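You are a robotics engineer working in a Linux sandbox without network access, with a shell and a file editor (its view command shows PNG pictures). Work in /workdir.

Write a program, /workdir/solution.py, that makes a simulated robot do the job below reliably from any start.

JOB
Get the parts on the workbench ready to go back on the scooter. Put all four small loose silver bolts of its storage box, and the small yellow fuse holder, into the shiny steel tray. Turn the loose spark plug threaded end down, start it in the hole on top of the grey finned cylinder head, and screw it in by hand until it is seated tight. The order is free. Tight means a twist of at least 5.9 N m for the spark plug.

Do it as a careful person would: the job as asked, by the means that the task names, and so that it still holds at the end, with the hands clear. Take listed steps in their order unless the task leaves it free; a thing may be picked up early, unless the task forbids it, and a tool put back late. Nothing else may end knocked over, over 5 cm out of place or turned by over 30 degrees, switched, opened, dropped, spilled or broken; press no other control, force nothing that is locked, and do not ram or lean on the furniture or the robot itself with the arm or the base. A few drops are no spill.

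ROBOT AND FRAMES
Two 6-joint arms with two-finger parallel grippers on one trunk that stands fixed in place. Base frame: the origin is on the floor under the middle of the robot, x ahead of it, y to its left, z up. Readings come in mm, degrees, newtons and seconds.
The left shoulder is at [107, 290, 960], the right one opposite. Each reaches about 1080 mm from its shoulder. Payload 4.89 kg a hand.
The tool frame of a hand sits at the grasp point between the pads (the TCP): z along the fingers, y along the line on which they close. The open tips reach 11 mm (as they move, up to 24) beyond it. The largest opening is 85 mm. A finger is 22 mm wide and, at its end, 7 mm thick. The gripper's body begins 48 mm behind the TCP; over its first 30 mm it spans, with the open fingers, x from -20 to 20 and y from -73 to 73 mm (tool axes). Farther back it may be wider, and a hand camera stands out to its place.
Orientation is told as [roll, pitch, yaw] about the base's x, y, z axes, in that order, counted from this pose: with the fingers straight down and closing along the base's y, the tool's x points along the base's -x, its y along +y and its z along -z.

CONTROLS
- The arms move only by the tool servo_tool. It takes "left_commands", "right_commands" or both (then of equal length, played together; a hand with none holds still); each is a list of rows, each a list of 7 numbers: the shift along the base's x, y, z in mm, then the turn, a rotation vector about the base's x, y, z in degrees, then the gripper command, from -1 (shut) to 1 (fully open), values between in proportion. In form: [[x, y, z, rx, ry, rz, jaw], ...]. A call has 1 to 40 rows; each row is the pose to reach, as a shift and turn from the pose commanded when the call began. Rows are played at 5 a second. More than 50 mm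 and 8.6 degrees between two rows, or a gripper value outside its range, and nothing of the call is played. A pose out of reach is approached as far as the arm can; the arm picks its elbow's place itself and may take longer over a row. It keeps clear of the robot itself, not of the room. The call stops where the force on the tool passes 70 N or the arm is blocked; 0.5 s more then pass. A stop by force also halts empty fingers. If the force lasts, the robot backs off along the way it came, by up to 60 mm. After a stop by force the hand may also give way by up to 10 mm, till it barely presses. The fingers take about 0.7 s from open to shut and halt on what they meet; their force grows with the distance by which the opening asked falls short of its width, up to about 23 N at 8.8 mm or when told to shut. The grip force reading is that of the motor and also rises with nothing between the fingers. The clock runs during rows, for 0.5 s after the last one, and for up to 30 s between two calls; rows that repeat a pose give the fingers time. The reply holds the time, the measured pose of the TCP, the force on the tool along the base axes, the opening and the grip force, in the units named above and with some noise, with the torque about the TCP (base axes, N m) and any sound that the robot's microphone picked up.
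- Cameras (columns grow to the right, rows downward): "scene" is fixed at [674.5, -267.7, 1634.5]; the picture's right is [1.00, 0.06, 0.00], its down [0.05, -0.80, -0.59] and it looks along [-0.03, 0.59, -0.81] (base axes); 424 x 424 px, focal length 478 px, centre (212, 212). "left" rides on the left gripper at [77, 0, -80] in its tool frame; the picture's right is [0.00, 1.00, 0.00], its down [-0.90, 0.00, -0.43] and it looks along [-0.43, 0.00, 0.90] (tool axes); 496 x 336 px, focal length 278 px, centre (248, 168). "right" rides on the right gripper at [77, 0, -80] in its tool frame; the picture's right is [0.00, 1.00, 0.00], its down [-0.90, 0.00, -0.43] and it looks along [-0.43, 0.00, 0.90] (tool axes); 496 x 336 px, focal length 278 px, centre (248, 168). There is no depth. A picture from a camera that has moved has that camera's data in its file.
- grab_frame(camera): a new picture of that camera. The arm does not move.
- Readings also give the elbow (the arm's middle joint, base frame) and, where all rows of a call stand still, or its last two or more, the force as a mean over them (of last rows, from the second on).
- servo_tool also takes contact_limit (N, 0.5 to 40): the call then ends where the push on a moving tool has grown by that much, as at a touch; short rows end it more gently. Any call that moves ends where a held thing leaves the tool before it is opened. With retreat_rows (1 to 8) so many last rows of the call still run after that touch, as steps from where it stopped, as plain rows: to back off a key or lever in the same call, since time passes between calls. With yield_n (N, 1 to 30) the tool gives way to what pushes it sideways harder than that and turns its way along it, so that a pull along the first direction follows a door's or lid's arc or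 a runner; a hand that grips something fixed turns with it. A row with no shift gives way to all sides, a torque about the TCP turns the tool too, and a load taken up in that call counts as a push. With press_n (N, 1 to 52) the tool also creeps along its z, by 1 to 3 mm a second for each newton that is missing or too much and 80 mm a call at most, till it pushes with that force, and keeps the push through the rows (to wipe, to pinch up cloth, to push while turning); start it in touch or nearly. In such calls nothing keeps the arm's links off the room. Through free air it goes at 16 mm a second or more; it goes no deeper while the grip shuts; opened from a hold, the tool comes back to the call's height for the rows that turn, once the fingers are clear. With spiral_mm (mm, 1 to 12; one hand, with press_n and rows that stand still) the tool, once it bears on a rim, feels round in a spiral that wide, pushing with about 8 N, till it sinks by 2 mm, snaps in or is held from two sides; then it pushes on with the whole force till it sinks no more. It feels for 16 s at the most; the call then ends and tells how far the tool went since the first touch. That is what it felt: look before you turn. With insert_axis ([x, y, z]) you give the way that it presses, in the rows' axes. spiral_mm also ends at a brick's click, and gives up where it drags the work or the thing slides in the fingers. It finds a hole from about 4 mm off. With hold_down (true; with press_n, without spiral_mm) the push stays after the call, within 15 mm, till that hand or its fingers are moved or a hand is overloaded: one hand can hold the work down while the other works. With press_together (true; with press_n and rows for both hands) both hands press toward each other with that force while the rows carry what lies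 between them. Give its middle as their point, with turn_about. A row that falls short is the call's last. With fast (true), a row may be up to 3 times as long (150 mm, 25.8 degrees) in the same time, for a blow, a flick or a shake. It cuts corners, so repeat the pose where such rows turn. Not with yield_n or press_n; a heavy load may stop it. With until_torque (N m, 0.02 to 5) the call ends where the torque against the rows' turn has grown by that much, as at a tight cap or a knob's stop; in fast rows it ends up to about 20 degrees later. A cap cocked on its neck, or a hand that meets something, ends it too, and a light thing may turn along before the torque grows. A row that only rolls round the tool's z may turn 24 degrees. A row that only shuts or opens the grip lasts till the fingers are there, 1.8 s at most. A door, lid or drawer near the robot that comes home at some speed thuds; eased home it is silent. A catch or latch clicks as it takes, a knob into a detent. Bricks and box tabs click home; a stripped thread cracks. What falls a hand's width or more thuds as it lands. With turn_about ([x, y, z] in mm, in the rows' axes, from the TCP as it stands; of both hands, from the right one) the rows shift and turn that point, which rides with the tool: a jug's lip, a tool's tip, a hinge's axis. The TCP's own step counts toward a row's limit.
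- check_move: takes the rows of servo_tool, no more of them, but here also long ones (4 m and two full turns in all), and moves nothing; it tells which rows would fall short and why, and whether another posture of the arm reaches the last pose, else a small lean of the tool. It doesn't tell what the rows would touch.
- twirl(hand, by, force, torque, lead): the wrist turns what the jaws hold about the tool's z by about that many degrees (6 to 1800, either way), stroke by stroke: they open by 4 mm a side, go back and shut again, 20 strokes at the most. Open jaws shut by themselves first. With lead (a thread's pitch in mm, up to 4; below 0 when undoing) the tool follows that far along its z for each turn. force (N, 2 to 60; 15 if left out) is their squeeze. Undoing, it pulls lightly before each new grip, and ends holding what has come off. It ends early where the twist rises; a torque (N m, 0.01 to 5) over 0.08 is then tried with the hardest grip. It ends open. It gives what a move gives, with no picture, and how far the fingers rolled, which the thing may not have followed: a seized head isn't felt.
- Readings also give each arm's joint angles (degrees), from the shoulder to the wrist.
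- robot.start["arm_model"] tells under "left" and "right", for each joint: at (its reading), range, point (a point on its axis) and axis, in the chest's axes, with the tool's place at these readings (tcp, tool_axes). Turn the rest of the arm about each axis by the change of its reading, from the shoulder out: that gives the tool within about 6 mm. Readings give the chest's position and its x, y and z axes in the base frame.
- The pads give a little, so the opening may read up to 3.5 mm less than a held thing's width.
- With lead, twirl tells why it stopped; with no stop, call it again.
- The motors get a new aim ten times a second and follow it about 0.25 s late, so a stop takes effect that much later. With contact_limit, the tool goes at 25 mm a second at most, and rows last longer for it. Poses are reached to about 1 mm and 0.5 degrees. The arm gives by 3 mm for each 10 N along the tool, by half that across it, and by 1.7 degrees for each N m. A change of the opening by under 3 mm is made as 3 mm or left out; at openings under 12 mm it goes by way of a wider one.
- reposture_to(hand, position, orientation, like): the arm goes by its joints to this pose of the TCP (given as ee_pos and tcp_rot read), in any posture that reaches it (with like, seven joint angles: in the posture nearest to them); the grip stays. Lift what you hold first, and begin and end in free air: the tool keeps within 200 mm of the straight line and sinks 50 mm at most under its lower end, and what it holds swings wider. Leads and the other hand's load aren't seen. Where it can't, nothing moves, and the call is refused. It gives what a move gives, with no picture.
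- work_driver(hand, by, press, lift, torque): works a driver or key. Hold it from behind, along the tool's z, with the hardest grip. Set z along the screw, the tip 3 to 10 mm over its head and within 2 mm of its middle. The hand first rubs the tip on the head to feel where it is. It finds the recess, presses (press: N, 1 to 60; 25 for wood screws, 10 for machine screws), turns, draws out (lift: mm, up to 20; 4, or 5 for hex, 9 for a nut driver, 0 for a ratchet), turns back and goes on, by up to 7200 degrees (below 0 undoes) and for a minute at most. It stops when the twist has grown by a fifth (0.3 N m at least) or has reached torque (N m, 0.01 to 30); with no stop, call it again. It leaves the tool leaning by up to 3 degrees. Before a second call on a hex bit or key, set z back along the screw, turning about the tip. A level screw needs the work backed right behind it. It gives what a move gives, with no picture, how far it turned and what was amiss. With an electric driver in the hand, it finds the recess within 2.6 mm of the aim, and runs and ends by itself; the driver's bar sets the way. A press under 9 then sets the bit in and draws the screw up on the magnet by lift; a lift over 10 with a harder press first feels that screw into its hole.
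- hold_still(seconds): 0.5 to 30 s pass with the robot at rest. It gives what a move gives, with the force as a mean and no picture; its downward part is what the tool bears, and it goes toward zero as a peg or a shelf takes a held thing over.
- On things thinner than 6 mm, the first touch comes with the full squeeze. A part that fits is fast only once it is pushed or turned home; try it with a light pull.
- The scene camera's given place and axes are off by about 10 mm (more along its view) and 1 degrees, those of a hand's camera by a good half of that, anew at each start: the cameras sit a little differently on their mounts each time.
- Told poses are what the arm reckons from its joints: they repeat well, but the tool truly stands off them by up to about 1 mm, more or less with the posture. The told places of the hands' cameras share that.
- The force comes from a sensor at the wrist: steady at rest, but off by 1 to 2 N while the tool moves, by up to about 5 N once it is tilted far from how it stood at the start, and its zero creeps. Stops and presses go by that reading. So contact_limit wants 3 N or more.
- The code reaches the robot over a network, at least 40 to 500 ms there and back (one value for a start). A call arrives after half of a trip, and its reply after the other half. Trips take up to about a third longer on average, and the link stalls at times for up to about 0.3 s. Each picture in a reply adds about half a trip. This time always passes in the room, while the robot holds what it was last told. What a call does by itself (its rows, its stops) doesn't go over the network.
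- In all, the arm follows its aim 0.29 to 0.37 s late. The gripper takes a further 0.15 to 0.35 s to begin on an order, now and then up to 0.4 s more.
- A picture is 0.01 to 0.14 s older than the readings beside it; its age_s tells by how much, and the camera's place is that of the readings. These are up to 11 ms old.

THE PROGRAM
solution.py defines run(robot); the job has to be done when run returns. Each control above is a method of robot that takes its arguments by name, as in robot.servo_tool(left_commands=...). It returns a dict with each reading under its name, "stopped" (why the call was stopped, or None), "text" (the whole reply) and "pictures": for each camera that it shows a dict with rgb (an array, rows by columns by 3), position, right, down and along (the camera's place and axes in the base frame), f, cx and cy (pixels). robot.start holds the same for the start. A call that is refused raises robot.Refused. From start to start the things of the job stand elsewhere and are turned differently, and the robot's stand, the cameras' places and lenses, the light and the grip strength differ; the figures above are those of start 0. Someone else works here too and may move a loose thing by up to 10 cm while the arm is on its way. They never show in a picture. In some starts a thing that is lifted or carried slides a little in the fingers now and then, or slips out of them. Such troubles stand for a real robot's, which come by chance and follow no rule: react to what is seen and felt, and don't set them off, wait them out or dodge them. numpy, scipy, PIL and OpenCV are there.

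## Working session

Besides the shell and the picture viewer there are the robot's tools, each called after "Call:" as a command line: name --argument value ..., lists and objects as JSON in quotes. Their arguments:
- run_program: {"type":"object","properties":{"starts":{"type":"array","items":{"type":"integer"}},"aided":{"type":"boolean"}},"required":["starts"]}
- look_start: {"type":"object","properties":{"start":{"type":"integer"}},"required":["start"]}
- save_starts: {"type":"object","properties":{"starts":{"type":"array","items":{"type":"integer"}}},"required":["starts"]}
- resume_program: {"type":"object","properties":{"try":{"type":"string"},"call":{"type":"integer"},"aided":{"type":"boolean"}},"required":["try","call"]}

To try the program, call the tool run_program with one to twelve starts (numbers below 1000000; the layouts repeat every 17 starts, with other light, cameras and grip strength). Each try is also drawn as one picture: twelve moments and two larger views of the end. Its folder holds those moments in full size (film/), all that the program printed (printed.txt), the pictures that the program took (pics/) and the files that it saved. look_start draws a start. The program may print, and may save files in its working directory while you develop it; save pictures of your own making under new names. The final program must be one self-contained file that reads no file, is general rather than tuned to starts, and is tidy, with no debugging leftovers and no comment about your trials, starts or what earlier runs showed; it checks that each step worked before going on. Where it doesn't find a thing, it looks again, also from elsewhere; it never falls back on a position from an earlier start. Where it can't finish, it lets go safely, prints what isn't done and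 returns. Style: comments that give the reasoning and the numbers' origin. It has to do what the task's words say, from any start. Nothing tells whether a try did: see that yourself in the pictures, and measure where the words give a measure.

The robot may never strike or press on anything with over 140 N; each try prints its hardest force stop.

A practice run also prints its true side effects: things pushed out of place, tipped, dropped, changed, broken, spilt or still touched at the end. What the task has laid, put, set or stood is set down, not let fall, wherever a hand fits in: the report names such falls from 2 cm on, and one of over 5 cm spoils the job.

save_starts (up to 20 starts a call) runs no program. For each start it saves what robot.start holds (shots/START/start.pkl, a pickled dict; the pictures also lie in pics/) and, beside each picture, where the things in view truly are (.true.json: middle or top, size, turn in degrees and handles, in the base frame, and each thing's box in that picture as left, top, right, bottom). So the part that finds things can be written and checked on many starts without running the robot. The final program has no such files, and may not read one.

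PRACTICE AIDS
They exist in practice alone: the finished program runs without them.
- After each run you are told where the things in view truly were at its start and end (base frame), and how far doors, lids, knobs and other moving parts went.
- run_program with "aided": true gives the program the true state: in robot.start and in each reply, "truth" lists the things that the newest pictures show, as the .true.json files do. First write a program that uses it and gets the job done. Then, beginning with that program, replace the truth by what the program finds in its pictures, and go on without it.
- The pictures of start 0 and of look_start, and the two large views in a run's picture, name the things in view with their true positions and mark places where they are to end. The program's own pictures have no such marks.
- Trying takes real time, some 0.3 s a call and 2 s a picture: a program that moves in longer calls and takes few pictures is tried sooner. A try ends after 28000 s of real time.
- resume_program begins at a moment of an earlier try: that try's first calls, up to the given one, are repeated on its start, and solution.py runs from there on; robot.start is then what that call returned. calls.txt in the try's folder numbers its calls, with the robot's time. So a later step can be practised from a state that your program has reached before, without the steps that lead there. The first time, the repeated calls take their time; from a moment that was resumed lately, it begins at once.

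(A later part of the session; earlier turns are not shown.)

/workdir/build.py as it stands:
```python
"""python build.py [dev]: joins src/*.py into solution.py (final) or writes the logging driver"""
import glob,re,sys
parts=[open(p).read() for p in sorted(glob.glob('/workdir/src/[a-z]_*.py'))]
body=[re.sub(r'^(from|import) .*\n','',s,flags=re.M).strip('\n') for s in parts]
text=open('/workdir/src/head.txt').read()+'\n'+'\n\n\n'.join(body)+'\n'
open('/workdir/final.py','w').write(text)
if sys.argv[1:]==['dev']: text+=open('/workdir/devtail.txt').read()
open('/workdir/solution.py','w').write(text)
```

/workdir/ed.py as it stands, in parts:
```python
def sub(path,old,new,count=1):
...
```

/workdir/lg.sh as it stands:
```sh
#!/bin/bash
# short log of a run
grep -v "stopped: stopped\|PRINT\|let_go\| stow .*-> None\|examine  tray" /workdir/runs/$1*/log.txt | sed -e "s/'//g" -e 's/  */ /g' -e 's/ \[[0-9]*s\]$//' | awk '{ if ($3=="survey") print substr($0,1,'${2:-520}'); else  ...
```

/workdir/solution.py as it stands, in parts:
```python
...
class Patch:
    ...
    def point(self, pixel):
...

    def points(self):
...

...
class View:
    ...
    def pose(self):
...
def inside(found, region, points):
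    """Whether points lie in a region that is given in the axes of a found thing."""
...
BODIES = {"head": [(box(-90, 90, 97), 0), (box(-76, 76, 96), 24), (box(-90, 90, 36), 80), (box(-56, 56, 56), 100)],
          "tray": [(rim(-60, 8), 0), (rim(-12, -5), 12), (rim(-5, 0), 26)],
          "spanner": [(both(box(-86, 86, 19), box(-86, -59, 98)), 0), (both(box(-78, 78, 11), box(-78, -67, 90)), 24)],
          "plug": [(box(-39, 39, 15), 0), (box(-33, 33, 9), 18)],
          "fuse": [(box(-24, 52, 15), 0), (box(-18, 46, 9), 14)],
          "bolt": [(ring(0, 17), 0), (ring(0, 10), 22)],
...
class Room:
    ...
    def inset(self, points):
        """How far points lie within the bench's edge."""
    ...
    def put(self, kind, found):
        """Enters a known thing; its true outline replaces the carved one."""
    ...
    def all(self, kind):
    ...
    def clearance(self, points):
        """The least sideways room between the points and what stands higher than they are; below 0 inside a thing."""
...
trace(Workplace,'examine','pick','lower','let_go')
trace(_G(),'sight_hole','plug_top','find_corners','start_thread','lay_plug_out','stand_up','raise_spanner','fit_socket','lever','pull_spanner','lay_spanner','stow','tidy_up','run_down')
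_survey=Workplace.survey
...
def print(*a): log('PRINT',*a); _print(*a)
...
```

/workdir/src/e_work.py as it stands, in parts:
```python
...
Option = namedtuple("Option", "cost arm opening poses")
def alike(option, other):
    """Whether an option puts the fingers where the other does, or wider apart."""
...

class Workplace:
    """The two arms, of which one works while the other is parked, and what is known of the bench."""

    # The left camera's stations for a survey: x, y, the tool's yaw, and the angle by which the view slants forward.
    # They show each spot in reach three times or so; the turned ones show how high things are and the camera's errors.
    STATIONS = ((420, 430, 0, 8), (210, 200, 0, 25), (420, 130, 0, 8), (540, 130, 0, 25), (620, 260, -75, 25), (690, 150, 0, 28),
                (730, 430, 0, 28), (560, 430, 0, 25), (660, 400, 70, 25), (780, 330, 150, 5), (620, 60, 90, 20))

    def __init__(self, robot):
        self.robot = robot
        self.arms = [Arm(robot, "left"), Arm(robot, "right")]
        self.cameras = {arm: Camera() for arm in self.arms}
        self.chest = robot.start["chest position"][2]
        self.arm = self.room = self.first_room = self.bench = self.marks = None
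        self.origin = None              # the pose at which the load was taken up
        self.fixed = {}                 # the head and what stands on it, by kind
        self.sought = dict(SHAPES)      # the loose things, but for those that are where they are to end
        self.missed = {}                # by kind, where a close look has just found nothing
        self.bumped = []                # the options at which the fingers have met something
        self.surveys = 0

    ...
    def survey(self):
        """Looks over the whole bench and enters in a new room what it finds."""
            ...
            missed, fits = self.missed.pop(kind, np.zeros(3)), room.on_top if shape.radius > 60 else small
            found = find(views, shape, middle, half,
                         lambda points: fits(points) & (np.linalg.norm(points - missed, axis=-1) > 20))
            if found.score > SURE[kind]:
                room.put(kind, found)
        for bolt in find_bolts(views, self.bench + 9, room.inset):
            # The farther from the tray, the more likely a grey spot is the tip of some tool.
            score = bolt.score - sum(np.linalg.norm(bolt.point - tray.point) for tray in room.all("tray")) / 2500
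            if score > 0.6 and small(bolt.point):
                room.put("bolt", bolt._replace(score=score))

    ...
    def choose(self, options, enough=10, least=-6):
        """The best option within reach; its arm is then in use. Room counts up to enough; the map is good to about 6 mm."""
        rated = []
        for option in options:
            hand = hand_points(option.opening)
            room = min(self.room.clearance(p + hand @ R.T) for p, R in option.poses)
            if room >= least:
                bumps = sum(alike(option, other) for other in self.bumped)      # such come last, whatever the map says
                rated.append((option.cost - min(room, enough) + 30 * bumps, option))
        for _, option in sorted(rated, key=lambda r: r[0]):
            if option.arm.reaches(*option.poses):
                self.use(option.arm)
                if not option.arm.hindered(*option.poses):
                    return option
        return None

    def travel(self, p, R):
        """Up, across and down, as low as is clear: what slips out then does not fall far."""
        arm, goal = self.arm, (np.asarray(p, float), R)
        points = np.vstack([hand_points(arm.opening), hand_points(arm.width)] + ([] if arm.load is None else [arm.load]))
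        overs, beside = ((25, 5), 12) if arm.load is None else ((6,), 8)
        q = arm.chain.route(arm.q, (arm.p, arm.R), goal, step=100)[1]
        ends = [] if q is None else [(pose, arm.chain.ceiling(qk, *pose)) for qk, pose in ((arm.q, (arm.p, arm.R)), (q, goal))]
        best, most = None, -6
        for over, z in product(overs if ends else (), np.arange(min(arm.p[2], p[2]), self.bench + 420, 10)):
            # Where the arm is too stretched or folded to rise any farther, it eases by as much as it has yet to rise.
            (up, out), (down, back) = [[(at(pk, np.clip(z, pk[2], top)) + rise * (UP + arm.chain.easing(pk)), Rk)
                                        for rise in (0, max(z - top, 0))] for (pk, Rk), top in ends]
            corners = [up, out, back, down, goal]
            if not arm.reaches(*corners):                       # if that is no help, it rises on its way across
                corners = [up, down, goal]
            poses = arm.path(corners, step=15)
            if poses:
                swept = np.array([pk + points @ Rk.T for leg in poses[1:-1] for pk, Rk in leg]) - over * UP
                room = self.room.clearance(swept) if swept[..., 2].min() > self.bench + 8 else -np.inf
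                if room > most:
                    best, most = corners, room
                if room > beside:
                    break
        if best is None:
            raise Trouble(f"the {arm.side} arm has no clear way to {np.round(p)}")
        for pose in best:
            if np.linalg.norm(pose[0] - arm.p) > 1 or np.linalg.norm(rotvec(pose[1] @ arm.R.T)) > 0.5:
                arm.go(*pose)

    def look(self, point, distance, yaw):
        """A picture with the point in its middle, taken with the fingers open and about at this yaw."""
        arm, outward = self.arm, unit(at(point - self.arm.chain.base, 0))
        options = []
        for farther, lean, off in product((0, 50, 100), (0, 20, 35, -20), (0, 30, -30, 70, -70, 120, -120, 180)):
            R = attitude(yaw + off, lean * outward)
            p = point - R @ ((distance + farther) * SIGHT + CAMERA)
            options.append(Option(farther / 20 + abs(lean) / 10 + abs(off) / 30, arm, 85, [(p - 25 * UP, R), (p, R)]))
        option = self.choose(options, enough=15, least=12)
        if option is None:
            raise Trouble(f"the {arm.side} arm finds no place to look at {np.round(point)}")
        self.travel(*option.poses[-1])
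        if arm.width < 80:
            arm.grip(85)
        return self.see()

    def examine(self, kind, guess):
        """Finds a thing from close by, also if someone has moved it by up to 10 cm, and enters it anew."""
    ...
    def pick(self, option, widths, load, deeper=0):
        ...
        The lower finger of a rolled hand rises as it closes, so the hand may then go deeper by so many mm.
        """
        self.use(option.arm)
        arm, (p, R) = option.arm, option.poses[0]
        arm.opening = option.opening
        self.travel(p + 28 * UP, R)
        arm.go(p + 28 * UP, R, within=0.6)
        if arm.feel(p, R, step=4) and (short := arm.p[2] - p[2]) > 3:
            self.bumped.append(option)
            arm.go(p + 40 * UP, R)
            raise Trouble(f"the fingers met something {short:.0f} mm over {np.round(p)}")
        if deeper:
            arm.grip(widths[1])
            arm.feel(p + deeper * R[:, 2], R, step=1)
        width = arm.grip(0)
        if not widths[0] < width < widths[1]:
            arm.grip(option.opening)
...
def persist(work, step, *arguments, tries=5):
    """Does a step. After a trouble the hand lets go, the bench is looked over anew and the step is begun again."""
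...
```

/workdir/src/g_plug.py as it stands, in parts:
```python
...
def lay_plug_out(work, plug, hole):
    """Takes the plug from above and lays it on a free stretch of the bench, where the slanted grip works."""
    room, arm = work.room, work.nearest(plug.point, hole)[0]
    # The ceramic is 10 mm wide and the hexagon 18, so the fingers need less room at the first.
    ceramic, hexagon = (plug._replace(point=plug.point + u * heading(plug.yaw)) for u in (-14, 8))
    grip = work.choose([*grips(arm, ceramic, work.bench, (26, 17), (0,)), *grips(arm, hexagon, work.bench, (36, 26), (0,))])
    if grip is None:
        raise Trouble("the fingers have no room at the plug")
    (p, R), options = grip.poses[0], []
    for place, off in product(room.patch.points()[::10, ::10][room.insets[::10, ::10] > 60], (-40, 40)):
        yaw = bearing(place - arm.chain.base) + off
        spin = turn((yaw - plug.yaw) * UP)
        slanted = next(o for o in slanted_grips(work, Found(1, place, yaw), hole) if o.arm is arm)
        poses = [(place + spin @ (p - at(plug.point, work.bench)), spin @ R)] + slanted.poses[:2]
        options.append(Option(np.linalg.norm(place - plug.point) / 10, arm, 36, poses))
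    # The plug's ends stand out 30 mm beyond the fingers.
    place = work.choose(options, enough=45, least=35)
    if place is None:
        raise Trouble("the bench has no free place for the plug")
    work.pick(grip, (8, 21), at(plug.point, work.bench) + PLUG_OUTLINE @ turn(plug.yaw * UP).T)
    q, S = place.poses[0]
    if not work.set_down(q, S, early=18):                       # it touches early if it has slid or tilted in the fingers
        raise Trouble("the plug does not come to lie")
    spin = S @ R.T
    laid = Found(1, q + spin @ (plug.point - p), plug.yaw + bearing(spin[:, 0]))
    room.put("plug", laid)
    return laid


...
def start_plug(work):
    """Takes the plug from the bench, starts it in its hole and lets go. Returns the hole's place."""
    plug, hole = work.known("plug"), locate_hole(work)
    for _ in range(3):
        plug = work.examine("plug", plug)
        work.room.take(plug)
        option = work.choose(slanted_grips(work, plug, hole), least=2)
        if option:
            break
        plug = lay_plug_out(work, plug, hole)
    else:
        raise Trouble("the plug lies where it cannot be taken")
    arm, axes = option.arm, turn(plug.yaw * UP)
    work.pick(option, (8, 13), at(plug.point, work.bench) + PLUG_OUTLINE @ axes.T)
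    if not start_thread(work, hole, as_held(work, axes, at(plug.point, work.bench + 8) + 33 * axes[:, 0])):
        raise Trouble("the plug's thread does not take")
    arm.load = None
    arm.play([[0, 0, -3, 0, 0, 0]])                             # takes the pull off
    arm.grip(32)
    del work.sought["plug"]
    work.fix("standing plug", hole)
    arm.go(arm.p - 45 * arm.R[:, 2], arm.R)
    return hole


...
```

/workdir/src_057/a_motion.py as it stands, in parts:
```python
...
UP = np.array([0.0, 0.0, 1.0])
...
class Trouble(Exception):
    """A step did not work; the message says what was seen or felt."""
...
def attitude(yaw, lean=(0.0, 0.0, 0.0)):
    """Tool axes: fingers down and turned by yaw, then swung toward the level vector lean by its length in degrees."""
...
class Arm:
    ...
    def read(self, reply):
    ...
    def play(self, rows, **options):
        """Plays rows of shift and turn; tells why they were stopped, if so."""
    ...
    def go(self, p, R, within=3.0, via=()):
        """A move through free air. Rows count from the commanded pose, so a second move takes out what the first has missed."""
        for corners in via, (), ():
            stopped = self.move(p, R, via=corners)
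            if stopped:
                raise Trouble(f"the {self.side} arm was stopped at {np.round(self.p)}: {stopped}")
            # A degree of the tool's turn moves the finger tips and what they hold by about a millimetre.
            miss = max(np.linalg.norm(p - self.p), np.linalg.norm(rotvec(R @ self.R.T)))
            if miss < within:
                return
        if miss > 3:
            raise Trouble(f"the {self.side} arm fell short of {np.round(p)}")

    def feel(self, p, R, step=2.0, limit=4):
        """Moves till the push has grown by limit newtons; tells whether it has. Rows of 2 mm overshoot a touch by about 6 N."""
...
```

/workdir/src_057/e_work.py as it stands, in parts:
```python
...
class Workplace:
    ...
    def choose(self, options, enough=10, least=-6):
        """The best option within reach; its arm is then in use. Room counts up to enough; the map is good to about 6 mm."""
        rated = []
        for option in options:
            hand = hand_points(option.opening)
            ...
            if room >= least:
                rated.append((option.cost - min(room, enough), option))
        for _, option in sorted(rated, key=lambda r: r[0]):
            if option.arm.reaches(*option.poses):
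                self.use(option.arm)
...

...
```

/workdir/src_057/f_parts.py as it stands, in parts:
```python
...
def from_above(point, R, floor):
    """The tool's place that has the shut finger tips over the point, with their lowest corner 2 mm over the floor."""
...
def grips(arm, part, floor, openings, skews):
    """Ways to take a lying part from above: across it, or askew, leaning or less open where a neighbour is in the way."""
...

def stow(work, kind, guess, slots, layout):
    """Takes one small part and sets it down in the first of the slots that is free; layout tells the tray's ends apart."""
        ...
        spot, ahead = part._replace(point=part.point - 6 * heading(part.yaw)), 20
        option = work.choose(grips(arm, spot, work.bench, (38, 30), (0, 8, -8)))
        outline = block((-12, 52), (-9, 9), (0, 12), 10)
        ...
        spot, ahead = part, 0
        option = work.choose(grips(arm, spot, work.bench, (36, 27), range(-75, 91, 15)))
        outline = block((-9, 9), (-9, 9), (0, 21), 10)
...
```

```bash
cd /workdir && python - <<'E'
from ed import sub
import re
s=open('src/e_work.py').read()
s=re.sub(r'def alike\(option, other\):.*?\n\n\nclass Workplace','class Workplace',s,flags=re.S); open('src/e_work.py','w').write(s)
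sub('e_work.py','''        self.bumped = []                # the options at which the fingers have met something
''','''        self.bumps = []                 # where the fingers have met something on their way to a grip
''')
sub('e_work.py','''                bumps = sum(alike(option, other) for other in self.bumped)      # such come last, whatever the map says
                rated.append((option.cost - min(room, enough) + 30 * bumps, option))
''','''                rated.append((option.cost - min(room, enough), option))
''')
sub('e_work.py','self.bumped.append(option)','self.bumps.append(p)')
sub('e_work.py','''            if score > 0.6 and small(bolt.point):
''','''            # Behind the head the hand does not go for one: the map may miss the clear jug that stands there.
            behind = any(np.hypot(*bolt.point[:2]) > np.hypot(*head.point[:2]) + 60 for head in room.all("head"))
            if score > 0.6 and small(bolt.point) and not behind:
''')
sub('e_work.py','''        for pose in best:
            if np.linalg.norm(pose[0] - arm.p) > 1''','''        for pose in best:
            # The map may miss a thin or clear thing, so an empty hand comes down slowly and stops at a touch.
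            if pose is goal and arm.load is None and arm.p[2] > p[2] + 10 and arm.feel(*goal, step=45, limit=10):
                raise Trouble(f"the {arm.side} hand came down on something at {np.round(arm.p)}")
            if np.linalg.norm(pose[0] - arm.p) > 1''')
sub('a_motion.py','''            if miss < within:
                return
''','''            if miss < within:
                return
            if np.linalg.norm(self.force) > 20:                 # the sensor is off by 5 N at most
                raise Trouble(f"something is in the {self.side} hand's way at {np.round(self.p)}")
''')
sub('f_parts.py','''def stow(work, kind, guess, slots, layout):''','''def choose_grip(work, part, options):
    """The best grip on a part. Each time that the fingers have met something there, they want 8 mm more room."""
    return work.choose(options, least=-6 + 8 * sum(np.linalg.norm(bump - part.point) < 50 for bump in work.bumps))


def draw_out(work, kind, part, spot):
    """Presses the shut fingers on a spot of a part that lies too near something, and draws it into the open."""
    arm, room, (region, height) = work.arm, work.room, BODIES[kind][-1]
    outline = room.patch.points()[inside(part, region, room.xy)]
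    way = max(map(heading, range(0, 360, 30)),
              key=lambda way: min(room.clearance(outline + 25 * way), room.inset(outline + 25 * way).min()))
    options = []
    for yaw, lean, off in product(range(0, 360, 15), (0, 20), (0, 4)):
        R = attitude(yaw, -lean * way)
        p = from_above(spot + off * way, R, work.bench + height - 4)
        options.append(Option(lean / 6 + off / 2, arm, 0, [(p, R), (p + 30 * way, R)]))
    option = work.choose(options, least=-3)
    if option is None:
        raise Trouble(f"the fingers have no room at the {kind}")
    arm.opening, (p, R) = 0, option.poses[0]
    work.travel(p + 20 * UP, R)
    if arm.feel(p - 10 * UP, R):
        # The rubber pads hold better than the wood does.
        arm.play([np.r_[3 * k * way, 0, 0, 0] for k in range(1, 11)], press_n=5)
    arm.go(arm.p + 40 * UP, R)
    arm.grip(85)
    work.bumps, part = [], part._replace(point=part.point + 20 * way)
    room.put(kind, part)
    return part


def stow(work, kind, guess, slots, layout):''')
sub('f_parts.py','''        option = work.choose(grips(arm, spot, work.bench, (38, 30), (0, 8, -8)))''','''        option = choose_grip(work, part, grips(arm, spot, work.bench, (38, 30), (0, 8, -8)))''')
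sub('f_parts.py','''        option = work.choose(grips(arm, spot, work.bench, (36, 27), range(-75, 91, 15)))''','''        option = choose_grip(work, part, grips(arm, spot, work.bench, (36, 27), range(-75, 91, 15)))''')
sub('f_parts.py','''    if option is None:
        raise Trouble(f"the fingers have no room at the {kind}")
    axis =''','''    if option is None:
        draw_out(work, kind, part, part.point)
        raise Trouble("it had to be drawn into the open")
    axis =''')
sub('g_plug.py','''    grip = work.choose([*grips(arm, ceramic, work.bench, (26, 17), (0,)), *grips(arm, hexagon, work.bench, (36, 26), (0,))])
    if grip is None:
        raise Trouble("the fingers have no room at the plug")
''','''    options = [*grips(arm, ceramic, work.bench, (26, 17), (0,)), *grips(arm, hexagon, work.bench, (36, 26), (0,))]
    grip = choose_grip(work, plug, options)
    if grip is None:
        return draw_out(work, "plug", plug, hexagon.point)
''')
sub('g_plug.py','''    for _ in range(3):
        plug = work.examine("plug", plug)''','''    for _ in range(5):
        plug = work.examine("plug", plug)''')
E
sed -i "s/'sight_hole',/'sight_hole','draw_out',/" devtail.txt
python build.py dev; cat >> solution.py <<'E'


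def _run(robot):
    work = Workplace(robot)
    work.survey()
    work.bumps.append(np.array([553., -22, 825]))
    print(persist(work, start_plug, tries=2))
E
grep -n "" runs/060_start537/calls.txt | sed -n 88,100p
```

```text
88:88 162.4 s grab_frame
89:89 167.9 s check_move
90:90 171.3 s check_move
91:91 173.1 s servo_tool
92:92 174.1 s servo_tool
93:93 175.2 s servo_tool
94:94 176.7 s servo_tool
95:95 177.7 s servo_tool
96:96 178.9 s servo_tool
97:97 180.0 s servo_tool
98:98 183.4 s servo_tool
99:99 184.4 s servo_tool
100:100 186.5 s servo_tool
```

Call:
resume_program --try "060_start537" --call 96 --aided true

```text
start 537: the program ran to its end; ended at 453 s after 154 calls; force stops 0; side effects: none; picture: runs/061_start537/film.png
truly, at the start (base frame, mm): box bolt middle [500.0, -257.0, 807.0], turned -93.0 degrees; parts tray middle [600.0, -115.0, 812.0], turned 167.0 degrees; box bolt middle [470.0, -177.0, 807.0], turned -96.0 degrees; box bolt middle [486.0, 14.0, 811.0], turned 101.0 degrees; box bolt middle [485.0, 210.0, 811.0], turned 83.0 degrees; fuse holder middle [559.0, 51.0, 806.0], turned -59.0 degrees; cylinder head middle [800.0, -80.0, 849.0], turned -90.0 degrees; drive case cover middle [700.0, 169.0, 813.0], turned -90.0 degrees; spark plug middle [566.0, -20.0, 808.0], turned -90.0 degrees; 8 mm T-wrench middle [715.0, -352.0, 806.0], turned 0.0 degrees; scooter battery middle [820.0, -300.0, 850.0], turned -15.0 degrees; plug spanner middle [890.0, 207.0, 811.0], turned 0.0 degrees
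truly, at the end (base frame, mm): box bolt middle [500.0, -257.0, 807.0], turned -93.0 degrees; parts tray middle [513.0, -80.0, 812.0], turned 166.0 degrees; box bolt middle [470.0, -177.0, 807.0], turned -96.0 degrees; box bolt middle [486.0, 14.0, 811.0], turned 101.0 degrees; box bolt middle [485.0, 210.0, 811.0], turned 83.0 degrees; fuse holder middle [559.0, 51.0, 806.0], turned -59.0 degrees; cylinder head middle [800.0, -80.0, 849.0], turned -90.0 degrees; spark plug middle [800.0, -80.0, 930.0], turned 98.0 degrees; scooter battery middle [820.0, -300.0, 850.0], turned -15.0 degrees; drive case cover middle [700.0, 169.0, 813.0], turned -90.0 degrees; measuring jug middle [1040.0, -100.0, 872.0], turned -90.0 degrees; plug spanner middle [890.0, 207.0, 811.0], turned 0.0 degrees; 8 mm T-wrench middle [715.0, -352.0, 806.0], turned 0.0 degrees; funnel middle [1040.0, 100.0, 862.0], turned -90.0 degrees; air box lid middle [1030.0, -370.0, 871.0], turned -90.0 degrees; air filter box middle [1030.0, -350.0, 825.0], turned -90.0 degrees
truly, parts that move: left bench drawer slides from 0 (shut) to 340 (open) mm: 0 at the start, 0 to 0 on the way, 0 at the end
[799.4 -80.8 897.2]
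```

```bash
cd /workdir && ls && ./lg.sh 061_start537 200 | head -80
```

```text
__pycache__
build.py
cal.pkl
cal0.pkl
cal1.pkl
dev.py
devlog.py
devtail.txt
dm.py
ed.py
exp1.py
exp2.py
final.py
lg.sh
log.txt
m205.py
maps
mend.py
mkmaps.py
mkrooms.py
mksight.py
mont.py
mpl.py
mrec.py
p0.txt
p1.txt
pics
rec.pkl
rooms
rooms_old
rp.py
runs
s0.out
s1.out
selfc.pkl
shots
show.py
sight0.pkl
sight1.pkl
sm.sh
solution.py
solution_052.py
solution_054.py
solution_057.py
sptrue.py
src
src_036
src_043
src_046
src_048
src_052
src_054
src_057
start0
t_b.py
t_bolt.py
t_c.py
t_cal.py
t_chg.py
t_chg2.py
t_chg3.py
t_e.py
t_f.py
t_false.py
t_h.py
t_jug.py
t_m.py
t_map.py
t_mos.py
t_p.py
t_q.py
t_r.py
t_s.py
t_t.py
t_tip.py
t_tip2.py
t_tip3.py
t_u.py
t_v.py
t_w.py
t_x.py
t_y.py
testtail.txt
v
 281.9 #71 survey 799.2228106376376 [(head, F(1.09 [799. -81.5 897.2] 0)), (tray, F(1.03 [512. -81.5 824.2] 167)), (spanner, F(1.23 [890. 207.5 810.2] 90)), (fuse, F(0.98 [551. 65. 809.2] 301)), (plug
 333.4 #84 sight_hole (,,) [799. -81.5 897.2] -> ([799.4 -80.8 896.7],0.5)
 339.0 #88 examine plug F(1.09 [566.5 -21. 808.2] -1) -> F(1.23 [567.5 -21. 808.2] -1)
 358.0 #96 draw_out plug F(1.23 [567.5 -21. 808.2] -1) [575.5 -21.1 808.2] -> F(1.23 [584.8 -11. 808.2] -1)
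 358.0 #96 lay_plug_out F(1.23 [567.5 -21. 808.2] -1) [799.4 -80.8 897.2] -> F(1.23 [584.8 -11. 808.2] -1)
 361.0 #100 examine plug F(1.23 [584.8 -11. 808.2] -1) -> F(1.26 [592.3 -7. 808.2] -1)
 379.0 #110 pick Opt(5.2 right 36 [612.4 -7.3 827.6] yaw -1 lean [-30. 0.5]) (8,21) -> None
 391.6 #119 lower [469.4 124.9 827.6] 18 -> True
 391.6 #119 lay_plug_out F(1.26 [592.3 -7. 808.2] -1) [799.4 -80.8 897.2] -> F(1.00 [450. 120. 808.2] 14)
 397.9 #125 examine plug F(1.00 [450. 120. 808.2] 14) -> F(1.24 [451. 119.5 808.2] 15)
 417.6 #134 pick Opt(8.2 right 30 [426.7 113. 824.4] yaw -165 lean [43.5 11.6]) (8,13) -> None
 430.7 #141 stand_up Hold([71. 0.3 70.5] [29.3 0. 53.1]) ([787.1 -92.7 980.4],) -> None
 448.2 #151 start_thread [799.4 -80.8 897.2] Hold([71. 0.3 70.5] [29.3 0. 53.1]) -> True
 452.4 #154 END
```

```bash
cd /workdir && ls src && wc -l src/* && cat build.py && diff -r src_057 src
```

```text
__pycache__
a_motion.py
b_views.py
c_find.py
d_room.py
e_work.py
f_parts.py
g_plug.py
h_spanner.py
head.txt
i_job.py
      0 src/__pycache__
    241 src/a_motion.py
    177 src/b_views.py
    225 src/c_find.py
    134 src/d_room.py
    297 src/e_work.py
    142 src/f_parts.py
    254 src/g_plug.py
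    255 src/h_spanner.py
     17 src/head.txt
     44 src/i_job.py
   1786 totalwc: src/__pycache__: Is a directory
```

```bash
cd /workdir && cat build.py; diff -r -x __pycache__ src_057 src
```

```text
"""python build.py [dev]: joins src/*.py into solution.py (final) or writes the logging driver"""
import glob,re,sys
parts=[open(p).read() for p in sorted(glob.glob('/workdir/src/[a-z]_*.py'))]
body=[re.sub(r'^(from|import) .*\n','',s,flags=re.M).strip('\n') for s in parts]
text=open('/workdir/src/head.txt').read()+'\n'+'\n\n\n'.join(body)+'\n'
open('/workdir/final.py','w').write(text)
if sys.argv[1:]==['dev']: text+=open('/workdir/devtail.txt').read()
open('/workdir/solution.py','w').write(text)
diff -r -x __pycache__ src_057/a_motion.py src/a_motion.py
233a234,235
>             if np.linalg.norm(self.force) > 20:                 # the sensor is off by 5 N at most
>                 raise Trouble(f"something is in the {self.side} hand's way at {np.round(self.p)}")
diff -r -x __pycache__ src_057/e_work.py src/e_work.py
30a31
>         self.bumps = []                 # where the fingers have met something on their way to a grip
106c107,109
<             if score > 0.6 and small(bolt.point):
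---
>             # Behind the head the hand does not go for one: the map may miss the clear jug that stands there.
>             behind = any(np.hypot(*bolt.point[:2]) > np.hypot(*head.point[:2]) + 60 for head in room.all("head"))
>             if score > 0.6 and small(bolt.point) and not behind:
162a166,168
>             # The map may miss a thin or clear thing, so an empty hand comes down slowly and stops at a touch.
>             if pose is goal and arm.load is None and arm.p[2] > p[2] + 10 and arm.feel(*goal, step=45, limit=10):
>                 raise Trouble(f"the {arm.side} hand came down on something at {np.round(arm.p)}")
221c227,228
<         if arm.feel(p, R, step=4) and arm.p[2] > p[2] + 3:
---
>         if arm.feel(p, R, step=4) and (short := arm.p[2] - p[2]) > 3:
>             self.bumps.append(p)
223c230
<             raise Trouble(f"the fingers met something {arm.p[2] - p[2]:.0f} mm over {np.round(p)}")
---
>             raise Trouble(f"the fingers met something {short:.0f} mm over {np.round(p)}")
diff -r -x __pycache__ src_057/f_parts.py src/f_parts.py
23a24,54
> def choose_grip(work, part, options):
>     """The best grip on a part. Each time that the fingers have met something there, they want 8 mm more room."""
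>     return work.choose(options, least=-6 + 8 * sum(np.linalg.norm(bump - part.point) < 50 for bump in work.bumps))
> 
> 
> def draw_out(work, kind, part, spot):
>     """Presses the shut fingers on a spot of a part that lies too near something, and draws it into the open."""
>     arm, room, (region, height) = work.arm, work.room, BODIES[kind][-1]
>     outline = room.patch.points()[inside(part, region, room.xy)]
>     way = max(map(heading, range(0, 360, 30)),
>               key=lambda way: min(room.clearance(outline + 25 * way), room.inset(outline + 25 * way).min()))
>     options = []
>     for yaw, lean, off in product(range(0, 360, 15), (0, 20), (0, 4)):
>         R = attitude(yaw, -lean * way)
>         p = from_above(spot + off * way, R, work.bench + height - 4)
>         options.append(Option(lean / 6 + off / 2, arm, 0, [(p, R), (p + 30 * way, R)]))
>     option = work.choose(options, least=-3)
>     if option is None:
>         raise Trouble(f"the fingers have no room at the {kind}")
>     arm.opening, (p, R) = 0, option.poses[0]
>     work.travel(p + 20 * UP, R)
>     if arm.feel(p - 10 * UP, R):
>         # The rubber pads hold better than the wood does.
>         arm.play([np.r_[3 * k * way, 0, 0, 0] for k in range(1, 11)], press_n=5)
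>     arm.go(arm.p + 40 * UP, R)
>     arm.grip(85)
>     work.bumps, part = [], part._replace(point=part.point + 20 * way)
>     room.put(kind, part)
>     return part
> 
> 
33c64
<         option = work.choose(grips(arm, spot, work.bench, (38, 30), (0, 8, -8)))
---
>         option = choose_grip(work, part, grips(arm, spot, work.bench, (38, 30), (0, 8, -8)))
37c68
<         option = work.choose(grips(arm, spot, work.bench, (36, 27), range(-75, 91, 15)))
---
>         option = choose_grip(work, part, grips(arm, spot, work.bench, (36, 27), range(-75, 91, 15)))
40c71,72
<         raise Trouble(f"the fingers have no room at the {kind}")
---
>         draw_out(work, kind, part, part.point)
>         raise Trouble("it had to be drawn into the open")
diff -r -x __pycache__ src_057/g_plug.py src/g_plug.py
96,97c96,99
<     hexagon = plug._replace(point=plug.point + 8 * heading(plug.yaw))
<     grip = work.choose(grips(arm, hexagon, work.bench, (36, 28), (0,)))
---
>     # The ceramic is 10 mm wide and the hexagon 18, so the fingers need less room at the first.
>     ceramic, hexagon = (plug._replace(point=plug.point + u * heading(plug.yaw)) for u in (-14, 8))
>     options = [*grips(arm, ceramic, work.bench, (26, 17), (0,)), *grips(arm, hexagon, work.bench, (36, 26), (0,))]
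>     grip = choose_grip(work, plug, options)
99c101
<         raise Trouble("the fingers have no room at the plug")
---
>         return draw_out(work, "plug", plug, hexagon.point)
111c113
<     work.pick(grip, (9, 21), at(plug.point, work.bench) + PLUG_OUTLINE @ turn(plug.yaw * UP).T)
---
>     work.pick(grip, (8, 21), at(plug.point, work.bench) + PLUG_OUTLINE @ turn(plug.yaw * UP).T)
113c115
<     if not work.set_down(q, S):
---
>     if not work.set_down(q, S, early=18):                       # it touches early if it has slid or tilted in the fingers
158c160
<     for _ in range(3):
---
>     for _ in range(5):
```

```bash
cd /workdir && cat src/head.txt src/a_motion.py src/b_views.py
```

```text
"""Puts four bolts and a fuse holder into the steel tray, and screws the spark plug into the cylinder head.

The hand cameras look over the bench, which gives their own errors, a height map and the things' places. Each thing is
then found again from close by, taken, and put where it belongs; the fingers' width and the wrist's force check each step.
The fingers start the plug and run it down to its seat. They cannot give the twist that is asked for, so the last few
degrees are turned with the hand plug spanner from the bench, which is then laid back.
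Lengths are in mm, angles in degrees, and places in the base frame unless a comment says otherwise.
"""
from collections import namedtuple
from contextlib import suppress
from functools import cached_property, partial
from itertools import islice, product

import cv2
import numpy as np
from scipy import ndimage, optimize
from scipy.spatial.transform import Rotation
from itertools import product
import numpy as np
import cv2
from scipy import ndimage, optimize
from scipy.spatial.transform import Rotation

UP = np.array([0.0, 0.0, 1.0])
TOOL_DOWN = np.diag([-1.0, 1.0, -1.0])      # the tool's axes at roll, pitch, yaw = 0


class Trouble(Exception):
    """A step did not work; the message says what was seen or felt."""


class Lost(Trouble):
    """What the fingers carried has slipped out."""


def unit(v):
    return np.asarray(v, float) / np.linalg.norm(v)


def turn(rotvec):
    """Rotation matrix of a rotation vector in degrees."""
    return cv2.Rodrigues(np.radians(np.asarray(rotvec, float)))[0]


def rotvec(R):
    return Rotation.from_matrix(R).as_rotvec(degrees=True)


def heading(deg):
    return np.array([np.cos(np.radians(deg)), np.sin(np.radians(deg)), 0.0])


def bearing(v):
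    return float(np.degrees(np.arctan2(v[1], v[0])))


def wrap(deg, period=360.0):
    return (deg + period / 2) % period - period / 2


def at(xy, z):
    return np.array([xy[0], xy[1], z], float)


def attitude(yaw, lean=(0.0, 0.0, 0.0)):
    """Tool axes: fingers down and turned by yaw, then swung toward the level vector lean by its length in degrees."""
    return turn(np.cross(lean, UP)) @ turn(yaw * UP) @ TOOL_DOWN


def yaw_and_lean(R):
    """The inverse of attitude."""
    level = at(R[:, 2], 0)
    lean = level / max(np.linalg.norm(level), 1e-9) * np.degrees(np.arccos(np.clip(-R[2, 2], -1, 1)))
    return bearing(-(turn(np.cross(lean, UP)).T @ R)[:, 0]), lean


class Chain:
    """An arm's kinematics from robot.start["arm_model"], to plan within reach and joint limits."""

    def __init__(self, start, side):
        model = start["arm_model"][side]
        chest, axes = np.array(start["chest position"]), np.array(start["chest axes"]).T
        self.used = [i for i, (low, high) in enumerate(model["range"]) if high > low]
        self.q0 = np.array(model["at"])[self.used]
        self.points = np.array(model["point"])[self.used] @ axes.T + chest
        self.axes = np.array([unit(a) for a in np.array(model["axis"])[self.used] @ axes.T])
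        self.tcp, self.tool = axes @ model["tcp"] + chest, axes @ np.array(model["tool_axes"]).T
        self.base = self.points[0]
        # Stay 4 degrees off all stops, and well off the stretched elbow and the flat wrist, where the arm loses a direction.
        self.low, self.high = (np.array(model["range"])[self.used] + [4, -4]).T
        self.low[2], self.low[4], self.high[4] = 14, 20, 160
        self.high[2], self.low[3] = 158, 70                     # past these, the wrist and the hand meet the shoulder

    def forward(self, q):
        R, t, points, axes = np.eye(3), np.zeros(3), [], []
        for point, axis, change in zip(self.points, self.axes, q - self.q0):
            points.append(R @ point + t)
            axes.append(R @ axis)
            R = R @ turn(axis * change)
            t = points[-1] - R @ point
        return R @ self.tcp + t, R @ self.tool, np.array(points), np.array(axes)

    def follow(self, q, poses, slack=0):
        """Joint angles at the end of a row of near poses, or None if it leaves the arm's range by more than slack degrees."""
        # The wrist has to stay in front of the trunk. An arm that stands at a limit may leave it.
        low, high = np.minimum(self.low, q - 1) - slack, np.maximum(self.high, q + 1) + slack
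        trunk = min(self.base[0] + 80, self.forward(q)[2][4, 0] - 2) - 5 * slack
        for p, R in poses:
            for _ in range(12):
                tcp, tool, points, axes = self.forward(q)
                miss = np.r_[p - tcp, 200 * cv2.Rodrigues(R @ tool.T)[0].ravel()]    # 200 mm weighs a radian
                if np.abs(miss).max() < 0.5:
                    break
                J = np.vstack([np.cross(axes, tcp - points).T, 200 * axes.T])
                q = q + np.clip(np.degrees(np.linalg.solve(J.T @ J + 25 * np.eye(6), J.T @ miss)), -20, 20)
            else:
                return None
            if (q < low).any() or (q > high).any() or points[4, 0] < trunk:
                return None
        return q

    def route(self, q, start, goal, step=45.0, slack=0):
        """Poses of a straight move, with the wrist going round the way its stops allow; and the last joint angles."""
        (p0, R0), (p1, R1) = start, goal
        (yaw0, lean0), (yaw1, lean1) = yaw_and_lean(R0), yaw_and_lean(R1)
        short = wrap(yaw1 - yaw0)
        # A mere turn about the upright takes the lean along if it can: what the fingers hold then keeps its level.
        mere = np.linalg.norm(turn(short * UP) @ lean0 - lean1) < 3 < np.linalg.norm(lean1 - lean0)
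        for spin, along in product((short, short - np.copysign(360, short)), (UP, 0 * UP) if mere else (0 * UP,)):
            swing = turn(-spin * along) @ lean1 - lean0
            # Rows may be 50 mm and 8.6 degrees apart.
            n = int(np.ceil(max(np.linalg.norm(p1 - p0) / step, (abs(spin) + np.linalg.norm(swing)) / 8, 1)))
            poses = [(p0 + (p1 - p0) * s, attitude(yaw0 + spin * s, turn(spin * s * along) @ (lean0 + swing * s)))
                     for s in np.arange(1, n + 1) / n]
            end = self.follow(q, poses, slack)
            if end is not None:
                return poses, end
        return None, None

    def ceiling(self, q, p, R):
        """How high the tool can rise straight up from a pose that it has at the joint angles q."""
        for rise in range(20, 440, 20):
            q = self.follow(q, [(p + rise * UP, R)])
            if q is None:
                break
        return p[2] + max(rise - 30, 0)

    def easing(self, p):
        """The level direction from a place toward the middle of the arm's reach."""
        offset = at(p - self.base, 0)
        return unit(offset) * np.sign(550 - np.linalg.norm(offset))


class Arm:
    """One arm with its gripper and force sensor."""

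    def __init__(self, robot, side):
        self.robot, self.side = robot, side
        self.chain = Chain(robot.start, side)
        self.opening = 85.0
        self.load = None                # points of what the fingers carry, in tool axes
        self.read(robot.start)

    def read(self, reply):
        get = lambda name: reply[f"{self.side}_{name}"]
        self.p = np.array(get("ee_pos"), float)
        self.R = Rotation.from_euler("xyz", get("tcp_rot"), degrees=True).as_matrix() @ TOOL_DOWN
        self.q = np.array(get("joint angles"), float)[self.chain.used]
        self.force, self.moment = np.array(get("ft_force"), float), np.array(get("moment"), float)
        self.width = float(get("grip_width"))
        if self.load is not None and self.width < 3:
            self.load = None
            raise Lost(f"it slipped out of the {self.side} hand at {np.round(self.p)}")

    def rest(self):
        self.read(self.robot.hold_still(seconds=0.5))

    def send(self, control, rows, **options):
        """Hands rows of shift and turn, with the opening last asked for, to one of the robot's controls."""
        rows = [[float(v) for v in row] + [self.opening / 42.5 - 1] for row in rows]
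        try:
            return control(**{f"{self.side}_commands": rows}, **options)
        except self.robot.Refused as refusal:
            raise Trouble(f"the {self.side} arm refused a move: {refusal}") from refusal

    def play(self, rows, **options):
        """Plays rows of shift and turn; tells why they were stopped, if so."""
        reply = self.send(self.robot.servo_tool, rows, **options)
        self.read(reply)
        if reply["stopped"] and self.load is not None:
            self.rest()                 # fingers that have lost their load need a moment to shut
        return reply["stopped"]

    def grip(self, opening):
        self.opening = min(float(opening), 85.0)
        self.play([np.zeros(6)])
        return self.width

    def path(self, corners, step=100, slack=0):
        """The poses of each straight move from where the arm is through the corners, or None if it cannot go there."""
        q, here, legs = self.q, (self.p, self.R), []
        for corner in corners:
            poses, q = self.chain.route(q, here, corner, step, slack)
            if q is None:
                return None
            here, legs = corner, legs + [poses]
        return legs

    def reaches(self, *poses):
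        return self.path(poses) is not None

    def hindered(self, *poses):
        """Whether the robot's own body or the other arm is in the way to poses that the arm reaches."""
        legs, rows, last = self.path(poses), [], np.zeros(3)
        # The check lets a row pass that is short by 5 mm, which is too much for a grip: so it is asked for 10 mm lower.
        legs[0].append((poses[0][0] - 10 * UP, poses[0][1]))
        way = [pose for leg in legs for pose in leg]
        for p, R in way[::-(len(way) // 40 + 1)][::-1]:
            # Past half a turn, the rotation vector has to grow on instead of flipping over.
            short = rotvec(R @ self.R.T)
            last = min(short, short * (1 - 360 / max(np.linalg.norm(short), 1e-9)), key=lambda v: np.linalg.norm(v - last))
            rows.append(np.r_[p - self.p, last])
        return "fall short" in self.send(self.robot.check_move, rows)["text"]

    def move(self, p, R, step=45.0, via=(), **options):
        """A move in straight lines; tells why it was stopped, if so."""
        legs = self.path([*via, (p, R)], step) or self.path([*via, (p, R)], step, slack=3)    # it may just touch a limit
        if legs is None:
            raise Trouble(f"the {self.side} arm does not reach {np.round(p)}")
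        poses = [pose for leg in legs for pose in leg]
        while poses:
            # A call takes 40 rows, and its rotation vectors are unique only below half a turn.
            turns = [rotvec(Rk @ self.R.T) for _, Rk in poses[:40]]
            n = next((k for k, t in enumerate(turns) if np.linalg.norm(t) > 165), len(turns))
            stopped = self.play([np.r_[pk - self.p, t] for (pk, _), t in zip(poses[:n], turns)], **options)
            if stopped:
                return stopped
            poses = poses[n:]
        return None

    def go(self, p, R, within=3.0, via=()):
        """A move through free air. Rows count from the commanded pose, so a second move takes out what the first has missed."""
        for corners in via, (), ():
            stopped = self.move(p, R, via=corners)
            if stopped:
                raise Trouble(f"the {self.side} arm was stopped at {np.round(self.p)}: {stopped}")
            # A degree of the tool's turn moves the finger tips and what they hold by about a millimetre.
            miss = max(np.linalg.norm(p - self.p), np.linalg.norm(rotvec(R @ self.R.T)))
            if miss < within:
                return
            if np.linalg.norm(self.force) > 20:                 # the sensor is off by 5 N at most
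                raise Trouble(f"something is in the {self.side} hand's way at {np.round(self.p)}")
        if miss > 3:
            raise Trouble(f"the {self.side} arm fell short of {np.round(p)}")

    def feel(self, p, R, step=2.0, limit=4):
        """Moves till the push has grown by limit newtons; tells whether it has. Rows of 2 mm overshoot a touch by about 6 N."""
        return self.move(p, R, step, contact_limit=limit) is not None
from a_motion import *
from functools import cached_property


class Patch:
    """A level rectangle of the world, drawn from above: its rows run along the base's y, its columns along x."""

    def __init__(self, middle, half, scale, yaw=0.0):
        self.middle, self.scale = np.asarray(middle, float), scale
        self.half = np.round(np.broadcast_to(half, 2) / scale).astype(int)
        self.size = tuple(int(n) for n in 2 * self.half + 1)
        self.axes = np.array([heading(yaw), heading(yaw + 90)]) * scale

    def point(self, pixel):
        return self.middle + (np.asarray(pixel, float) - self.half) @ self.axes

    def points(self):
        return self.point(np.dstack(np.meshgrid(*map(np.arange, self.size))))

    def pixel(self, point):
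        return (np.asarray(point, float) - self.middle) @ self.axes.T / self.scale ** 2 + self.half


def blur(image, sigma):
    return cv2.GaussianBlur(np.asarray(image, np.float32), (0, 0), sigma)


class Camera:
    """What the views of one hand camera share: its mount's error (shift in mm, turn in degrees) and the wood's colour."""

    def __init__(self):
        self.mount, self.wood = np.zeros(6), np.zeros(3, np.float32)

    def learn_wood(self, views):
        """The bench top is the commonest colour among the brighter half of the pixels."""
        tones = np.concatenate([v.raw[v.clear][::7] for v in views])
        tones = tones[tones[:, 0] > np.median(tones[:, 0])]
        counts, edges = np.histogram(tones[:, 1], np.arange(0.1, 1.2, 0.01))
        commonest = edges[ndimage.gaussian_filter1d(counts * 1.0, 2).argmax()]
        self.wood[1:] = np.median(tones[np.abs(tones[:, 1] - commonest) < 0.04, 1:], axis=0)


class View:
    """One picture of a hand camera."""

    def __init__(self, picture, camera, opening):
        self.camera = camera
        self.told = np.array(picture["position"], float), np.array([picture[k] for k in ("right", "down", "along")], float).T
        self.K = np.array([[picture["f"], 0, picture["cx"] - 0.5], [0, picture["f"], picture["cy"] - 0.5], [0, 0, 1]])
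        # Light, warmth (red over blue) and green as logarithms: shade then changes only the first.
        r, g, b = np.moveaxis(np.log(blur(picture["rgb"], 0.7) + 3), -1, 0)
        self.raw = np.dstack([(r + g + b) / 3, r - b, g - (r + b) / 2])
        # The own fingers hide the picture's foot: all but a gap as wide as the opening, less a margin for the mount's error.
        rows, columns = np.indices(r.shape)
        rows, columns = (rows - self.K[1, 2]) / self.K[0, 0], np.abs(columns - self.K[0, 2]) / self.K[0, 0]
        self.clear = (rows < np.interp(opening, [30, 85], [0.08, 0.2])) | (columns < opening / 280 - 0.04)

    @cached_property
    def tones(self):
        """Light, warmth and green above those of the bare wood; the exposure differs from picture to picture."""
        tones = self.raw - self.camera.wood
        wood = self.clear & (np.abs(tones[..., 1]) < 0.06)
        tones[..., 0] -= np.percentile(tones[wood if wood.mean() > 0.03 else self.clear][::5, 0], 65)
        return tones

    def pose(self):
        position, axes = self.told
        return position + axes @ self.camera.mount[:3], axes @ turn(self.camera.mount[3:])

    def project(self, points):
        position, axes = self.pose()
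        seen = (np.asarray(points, float) - position) @ axes @ self.K.T
        return seen[..., :2] / np.maximum(seen[..., 2:], 1e-6)

    def rays(self, pixels):
        pixels = np.asarray(pixels, float)
        return np.concatenate([pixels, np.ones_like(pixels[..., :1])], -1) @ np.linalg.inv(self.K).T @ self.pose()[1].T

    def lift(self, pixels, z):
        """Where the pixels' rays meet the level z."""
        position, rays = self.pose()[0], self.rays(pixels)
        return position + rays * ((z - position[2]) / rays[..., 2])[..., None]

    def draw(self, patch, image, farthest=600.0):
        """The picture as if all in it lay on the patch, and where that holds anything."""
        position, axes = self.pose()
        plane = axes.T @ np.column_stack([*patch.axes, patch.point((0, 0)) - position])
        warp = lambda im, how: cv2.warpPerspective(im, self.K @ plane, patch.size, flags=how | cv2.WARP_INVERSE_MAP)
        depth = np.add.outer(plane[2, 1] * np.arange(patch.size[1]), plane[2, 0] * np.arange(patch.size[0])) + plane[2, 2]
        shown = (warp(self.clear.astype(np.uint8), cv2.INTER_NEAREST) > 0) & (depth > 20) & (depth < farthest)
        return warp(image, cv2.INTER_LINEAR), ndimage.binary_erosion(shown)


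def wooden(tones):
    """Where the tones are those of the bench top, its stains and the shadows on it included."""
    return (tones[..., 0] > -0.9) & (tones[..., 1] > -0.13) & (tones[..., 1] < 0.25)


def grain(view, patch):
    """The fine pattern of the bench top without the shadows, and where it is bare wood."""
    tones, shown = view.draw(patch, view.tones, farthest=560)
    wood = shown & wooden(blur(tones, 1.5) * [1, 0.8, 1])
    weight = wood.astype(np.float32)
    mean = lambda sigma: blur(tones[..., 0] * weight, sigma) / (blur(weight, sigma) + 1e-3)
    return (mean(0.6) - mean(5)) * weight, wood


def rough_level(views, levels):
    """The level at which the wood's pattern in the views agrees best."""
    def agreement(z):
        patch = Patch([650, 0, z], (400, 600), 3)
        patterns = np.array([grain(view, patch)[0] for view in views])
        return (patterns.sum(axis=0) ** 2).sum() / max((patterns ** 2).sum(), 1e-9)
    return max(levels, key=agreement)


def match_marks(views, patch, reach):
    """Finds the marks that one view shows on the patch again in the others, up to reach pixels away.

    Each match holds a view, its pixels, another view, its pixels, and how sure each of these pairs is in each direction.
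    """
    side = 17                                                   # half width of a matched square, in the patch's pixels
    wide, patterns, inner, matches = side + reach, [], [], []
    for pattern, wood in (grain(view, patch) for view in views):
        patterns.append(pattern)
        inner.append(ndimage.minimum_filter(wood, 2 * side + 1, mode="constant"))
    for i, pattern in enumerate(patterns):
        corners = cv2.goodFeaturesToTrack(pattern, 70, 0.01, 22, mask=inner[i].astype(np.uint8), blockSize=15)
        for j in range(len(views)):
            found = []
            for x, y in corners[:, 0].astype(int) if corners is not None and j != i else ():
                around = patterns[j][max(y - wide, 0):y + wide + 1, max(x - wide, 0):x + wide + 1]
                if not inner[j][y, x] or around.shape != (2 * wide + 1,) * 2:
                    continue
                fit = cv2.matchTemplate(around, pattern[y - side:y + side + 1, x - side:x + side + 1], cv2.TM_CCOEFF_NORMED)
                v, u = np.unravel_index(fit.argmax(), fit.shape)
                if fit[v, u] < 0.6 or min(u, v) < 1 or max(u, v) >= 2 * reach:
                    continue
                # The peak's curvature gives its exact place and tells how sure that is: less so along the grain.
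                f = fit[v - 1:v + 2, u - 1:u + 2]
                mixed = (f[0, 2] + f[2, 0] - f[0, 0] - f[2, 2]) / 4
                bend = np.array([[2 * f[1, 1] - f[1, 0] - f[1, 2], mixed], [mixed, 2 * f[1, 1] - f[0, 1] - f[2, 1]]], float)
                if np.linalg.eigvalsh(bend)[0] > 0.002:
                    shift = np.array([u, v]) - reach + np.linalg.solve(bend, [f[1, 2] - f[1, 0], f[2, 1] - f[0, 1]]) / 2
                    found.append(((x, y), (x, y) + shift, np.linalg.cholesky(bend / (1.05 - f[1, 1]))))
            if found:
                a, b, sure = map(np.array, zip(*found))
                matches.append((views[i], views[i].project(patch.point(a)), views[j], views[j].project(patch.point(b)), sure))
    return matches


def calibrate(views, bench):
    """Finds the cameras' mount errors and the bench's height: with both right, all views put the wood's marks at one place.

    Returns that height and the marks on which the views then agree.
    """
    mounts = [camera.mount for camera in dict.fromkeys(v.camera for v in views)]
    middle = np.mean([v.lift(v.K[:2, 2], bench) for v in views], axis=0)
    for reach in (16, 4):
        matches = match_marks(views, Patch(at(middle, bench), 520, 1.2), reach)
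        if len(matches) < len(views):
            raise Trouble("the views have too few marks of the bench top in common")

        def misses(x):
            for k, mount in enumerate(mounts):
                mount[:] = x[6 * k:6 * k + 6]
            gaps = [np.einsum("ni,nij->nj", (va.lift(a, x[-1]) - vb.lift(b, x[-1]))[:, :2], sure).ravel()
                    for va, a, vb, b, sure in matches]
            # The mounts are told to be off by about 6 mm and 0.6 degrees.
            return np.concatenate(gaps + [0.1 * x[:-1] / np.tile([6, 6, 6, 0.6, 0.6, 0.6], len(mounts))])

        x = np.r_[np.concatenate(mounts), bench]
        for scale in (2.0, 0.3) if reach > 4 else (0.2,):
            x = optimize.least_squares(misses, x, loss="cauchy", f_scale=scale, x_scale="jac", max_nfev=15).x
        bench, gaps = x[-1], np.abs(misses(x))
    marks = np.vstack([va.lift(a, bench) for va, a, *_ in matches])
    return bench, marks[gaps[:2 * len(marks)].reshape(-1, 2).max(axis=1) < 0.3]
```

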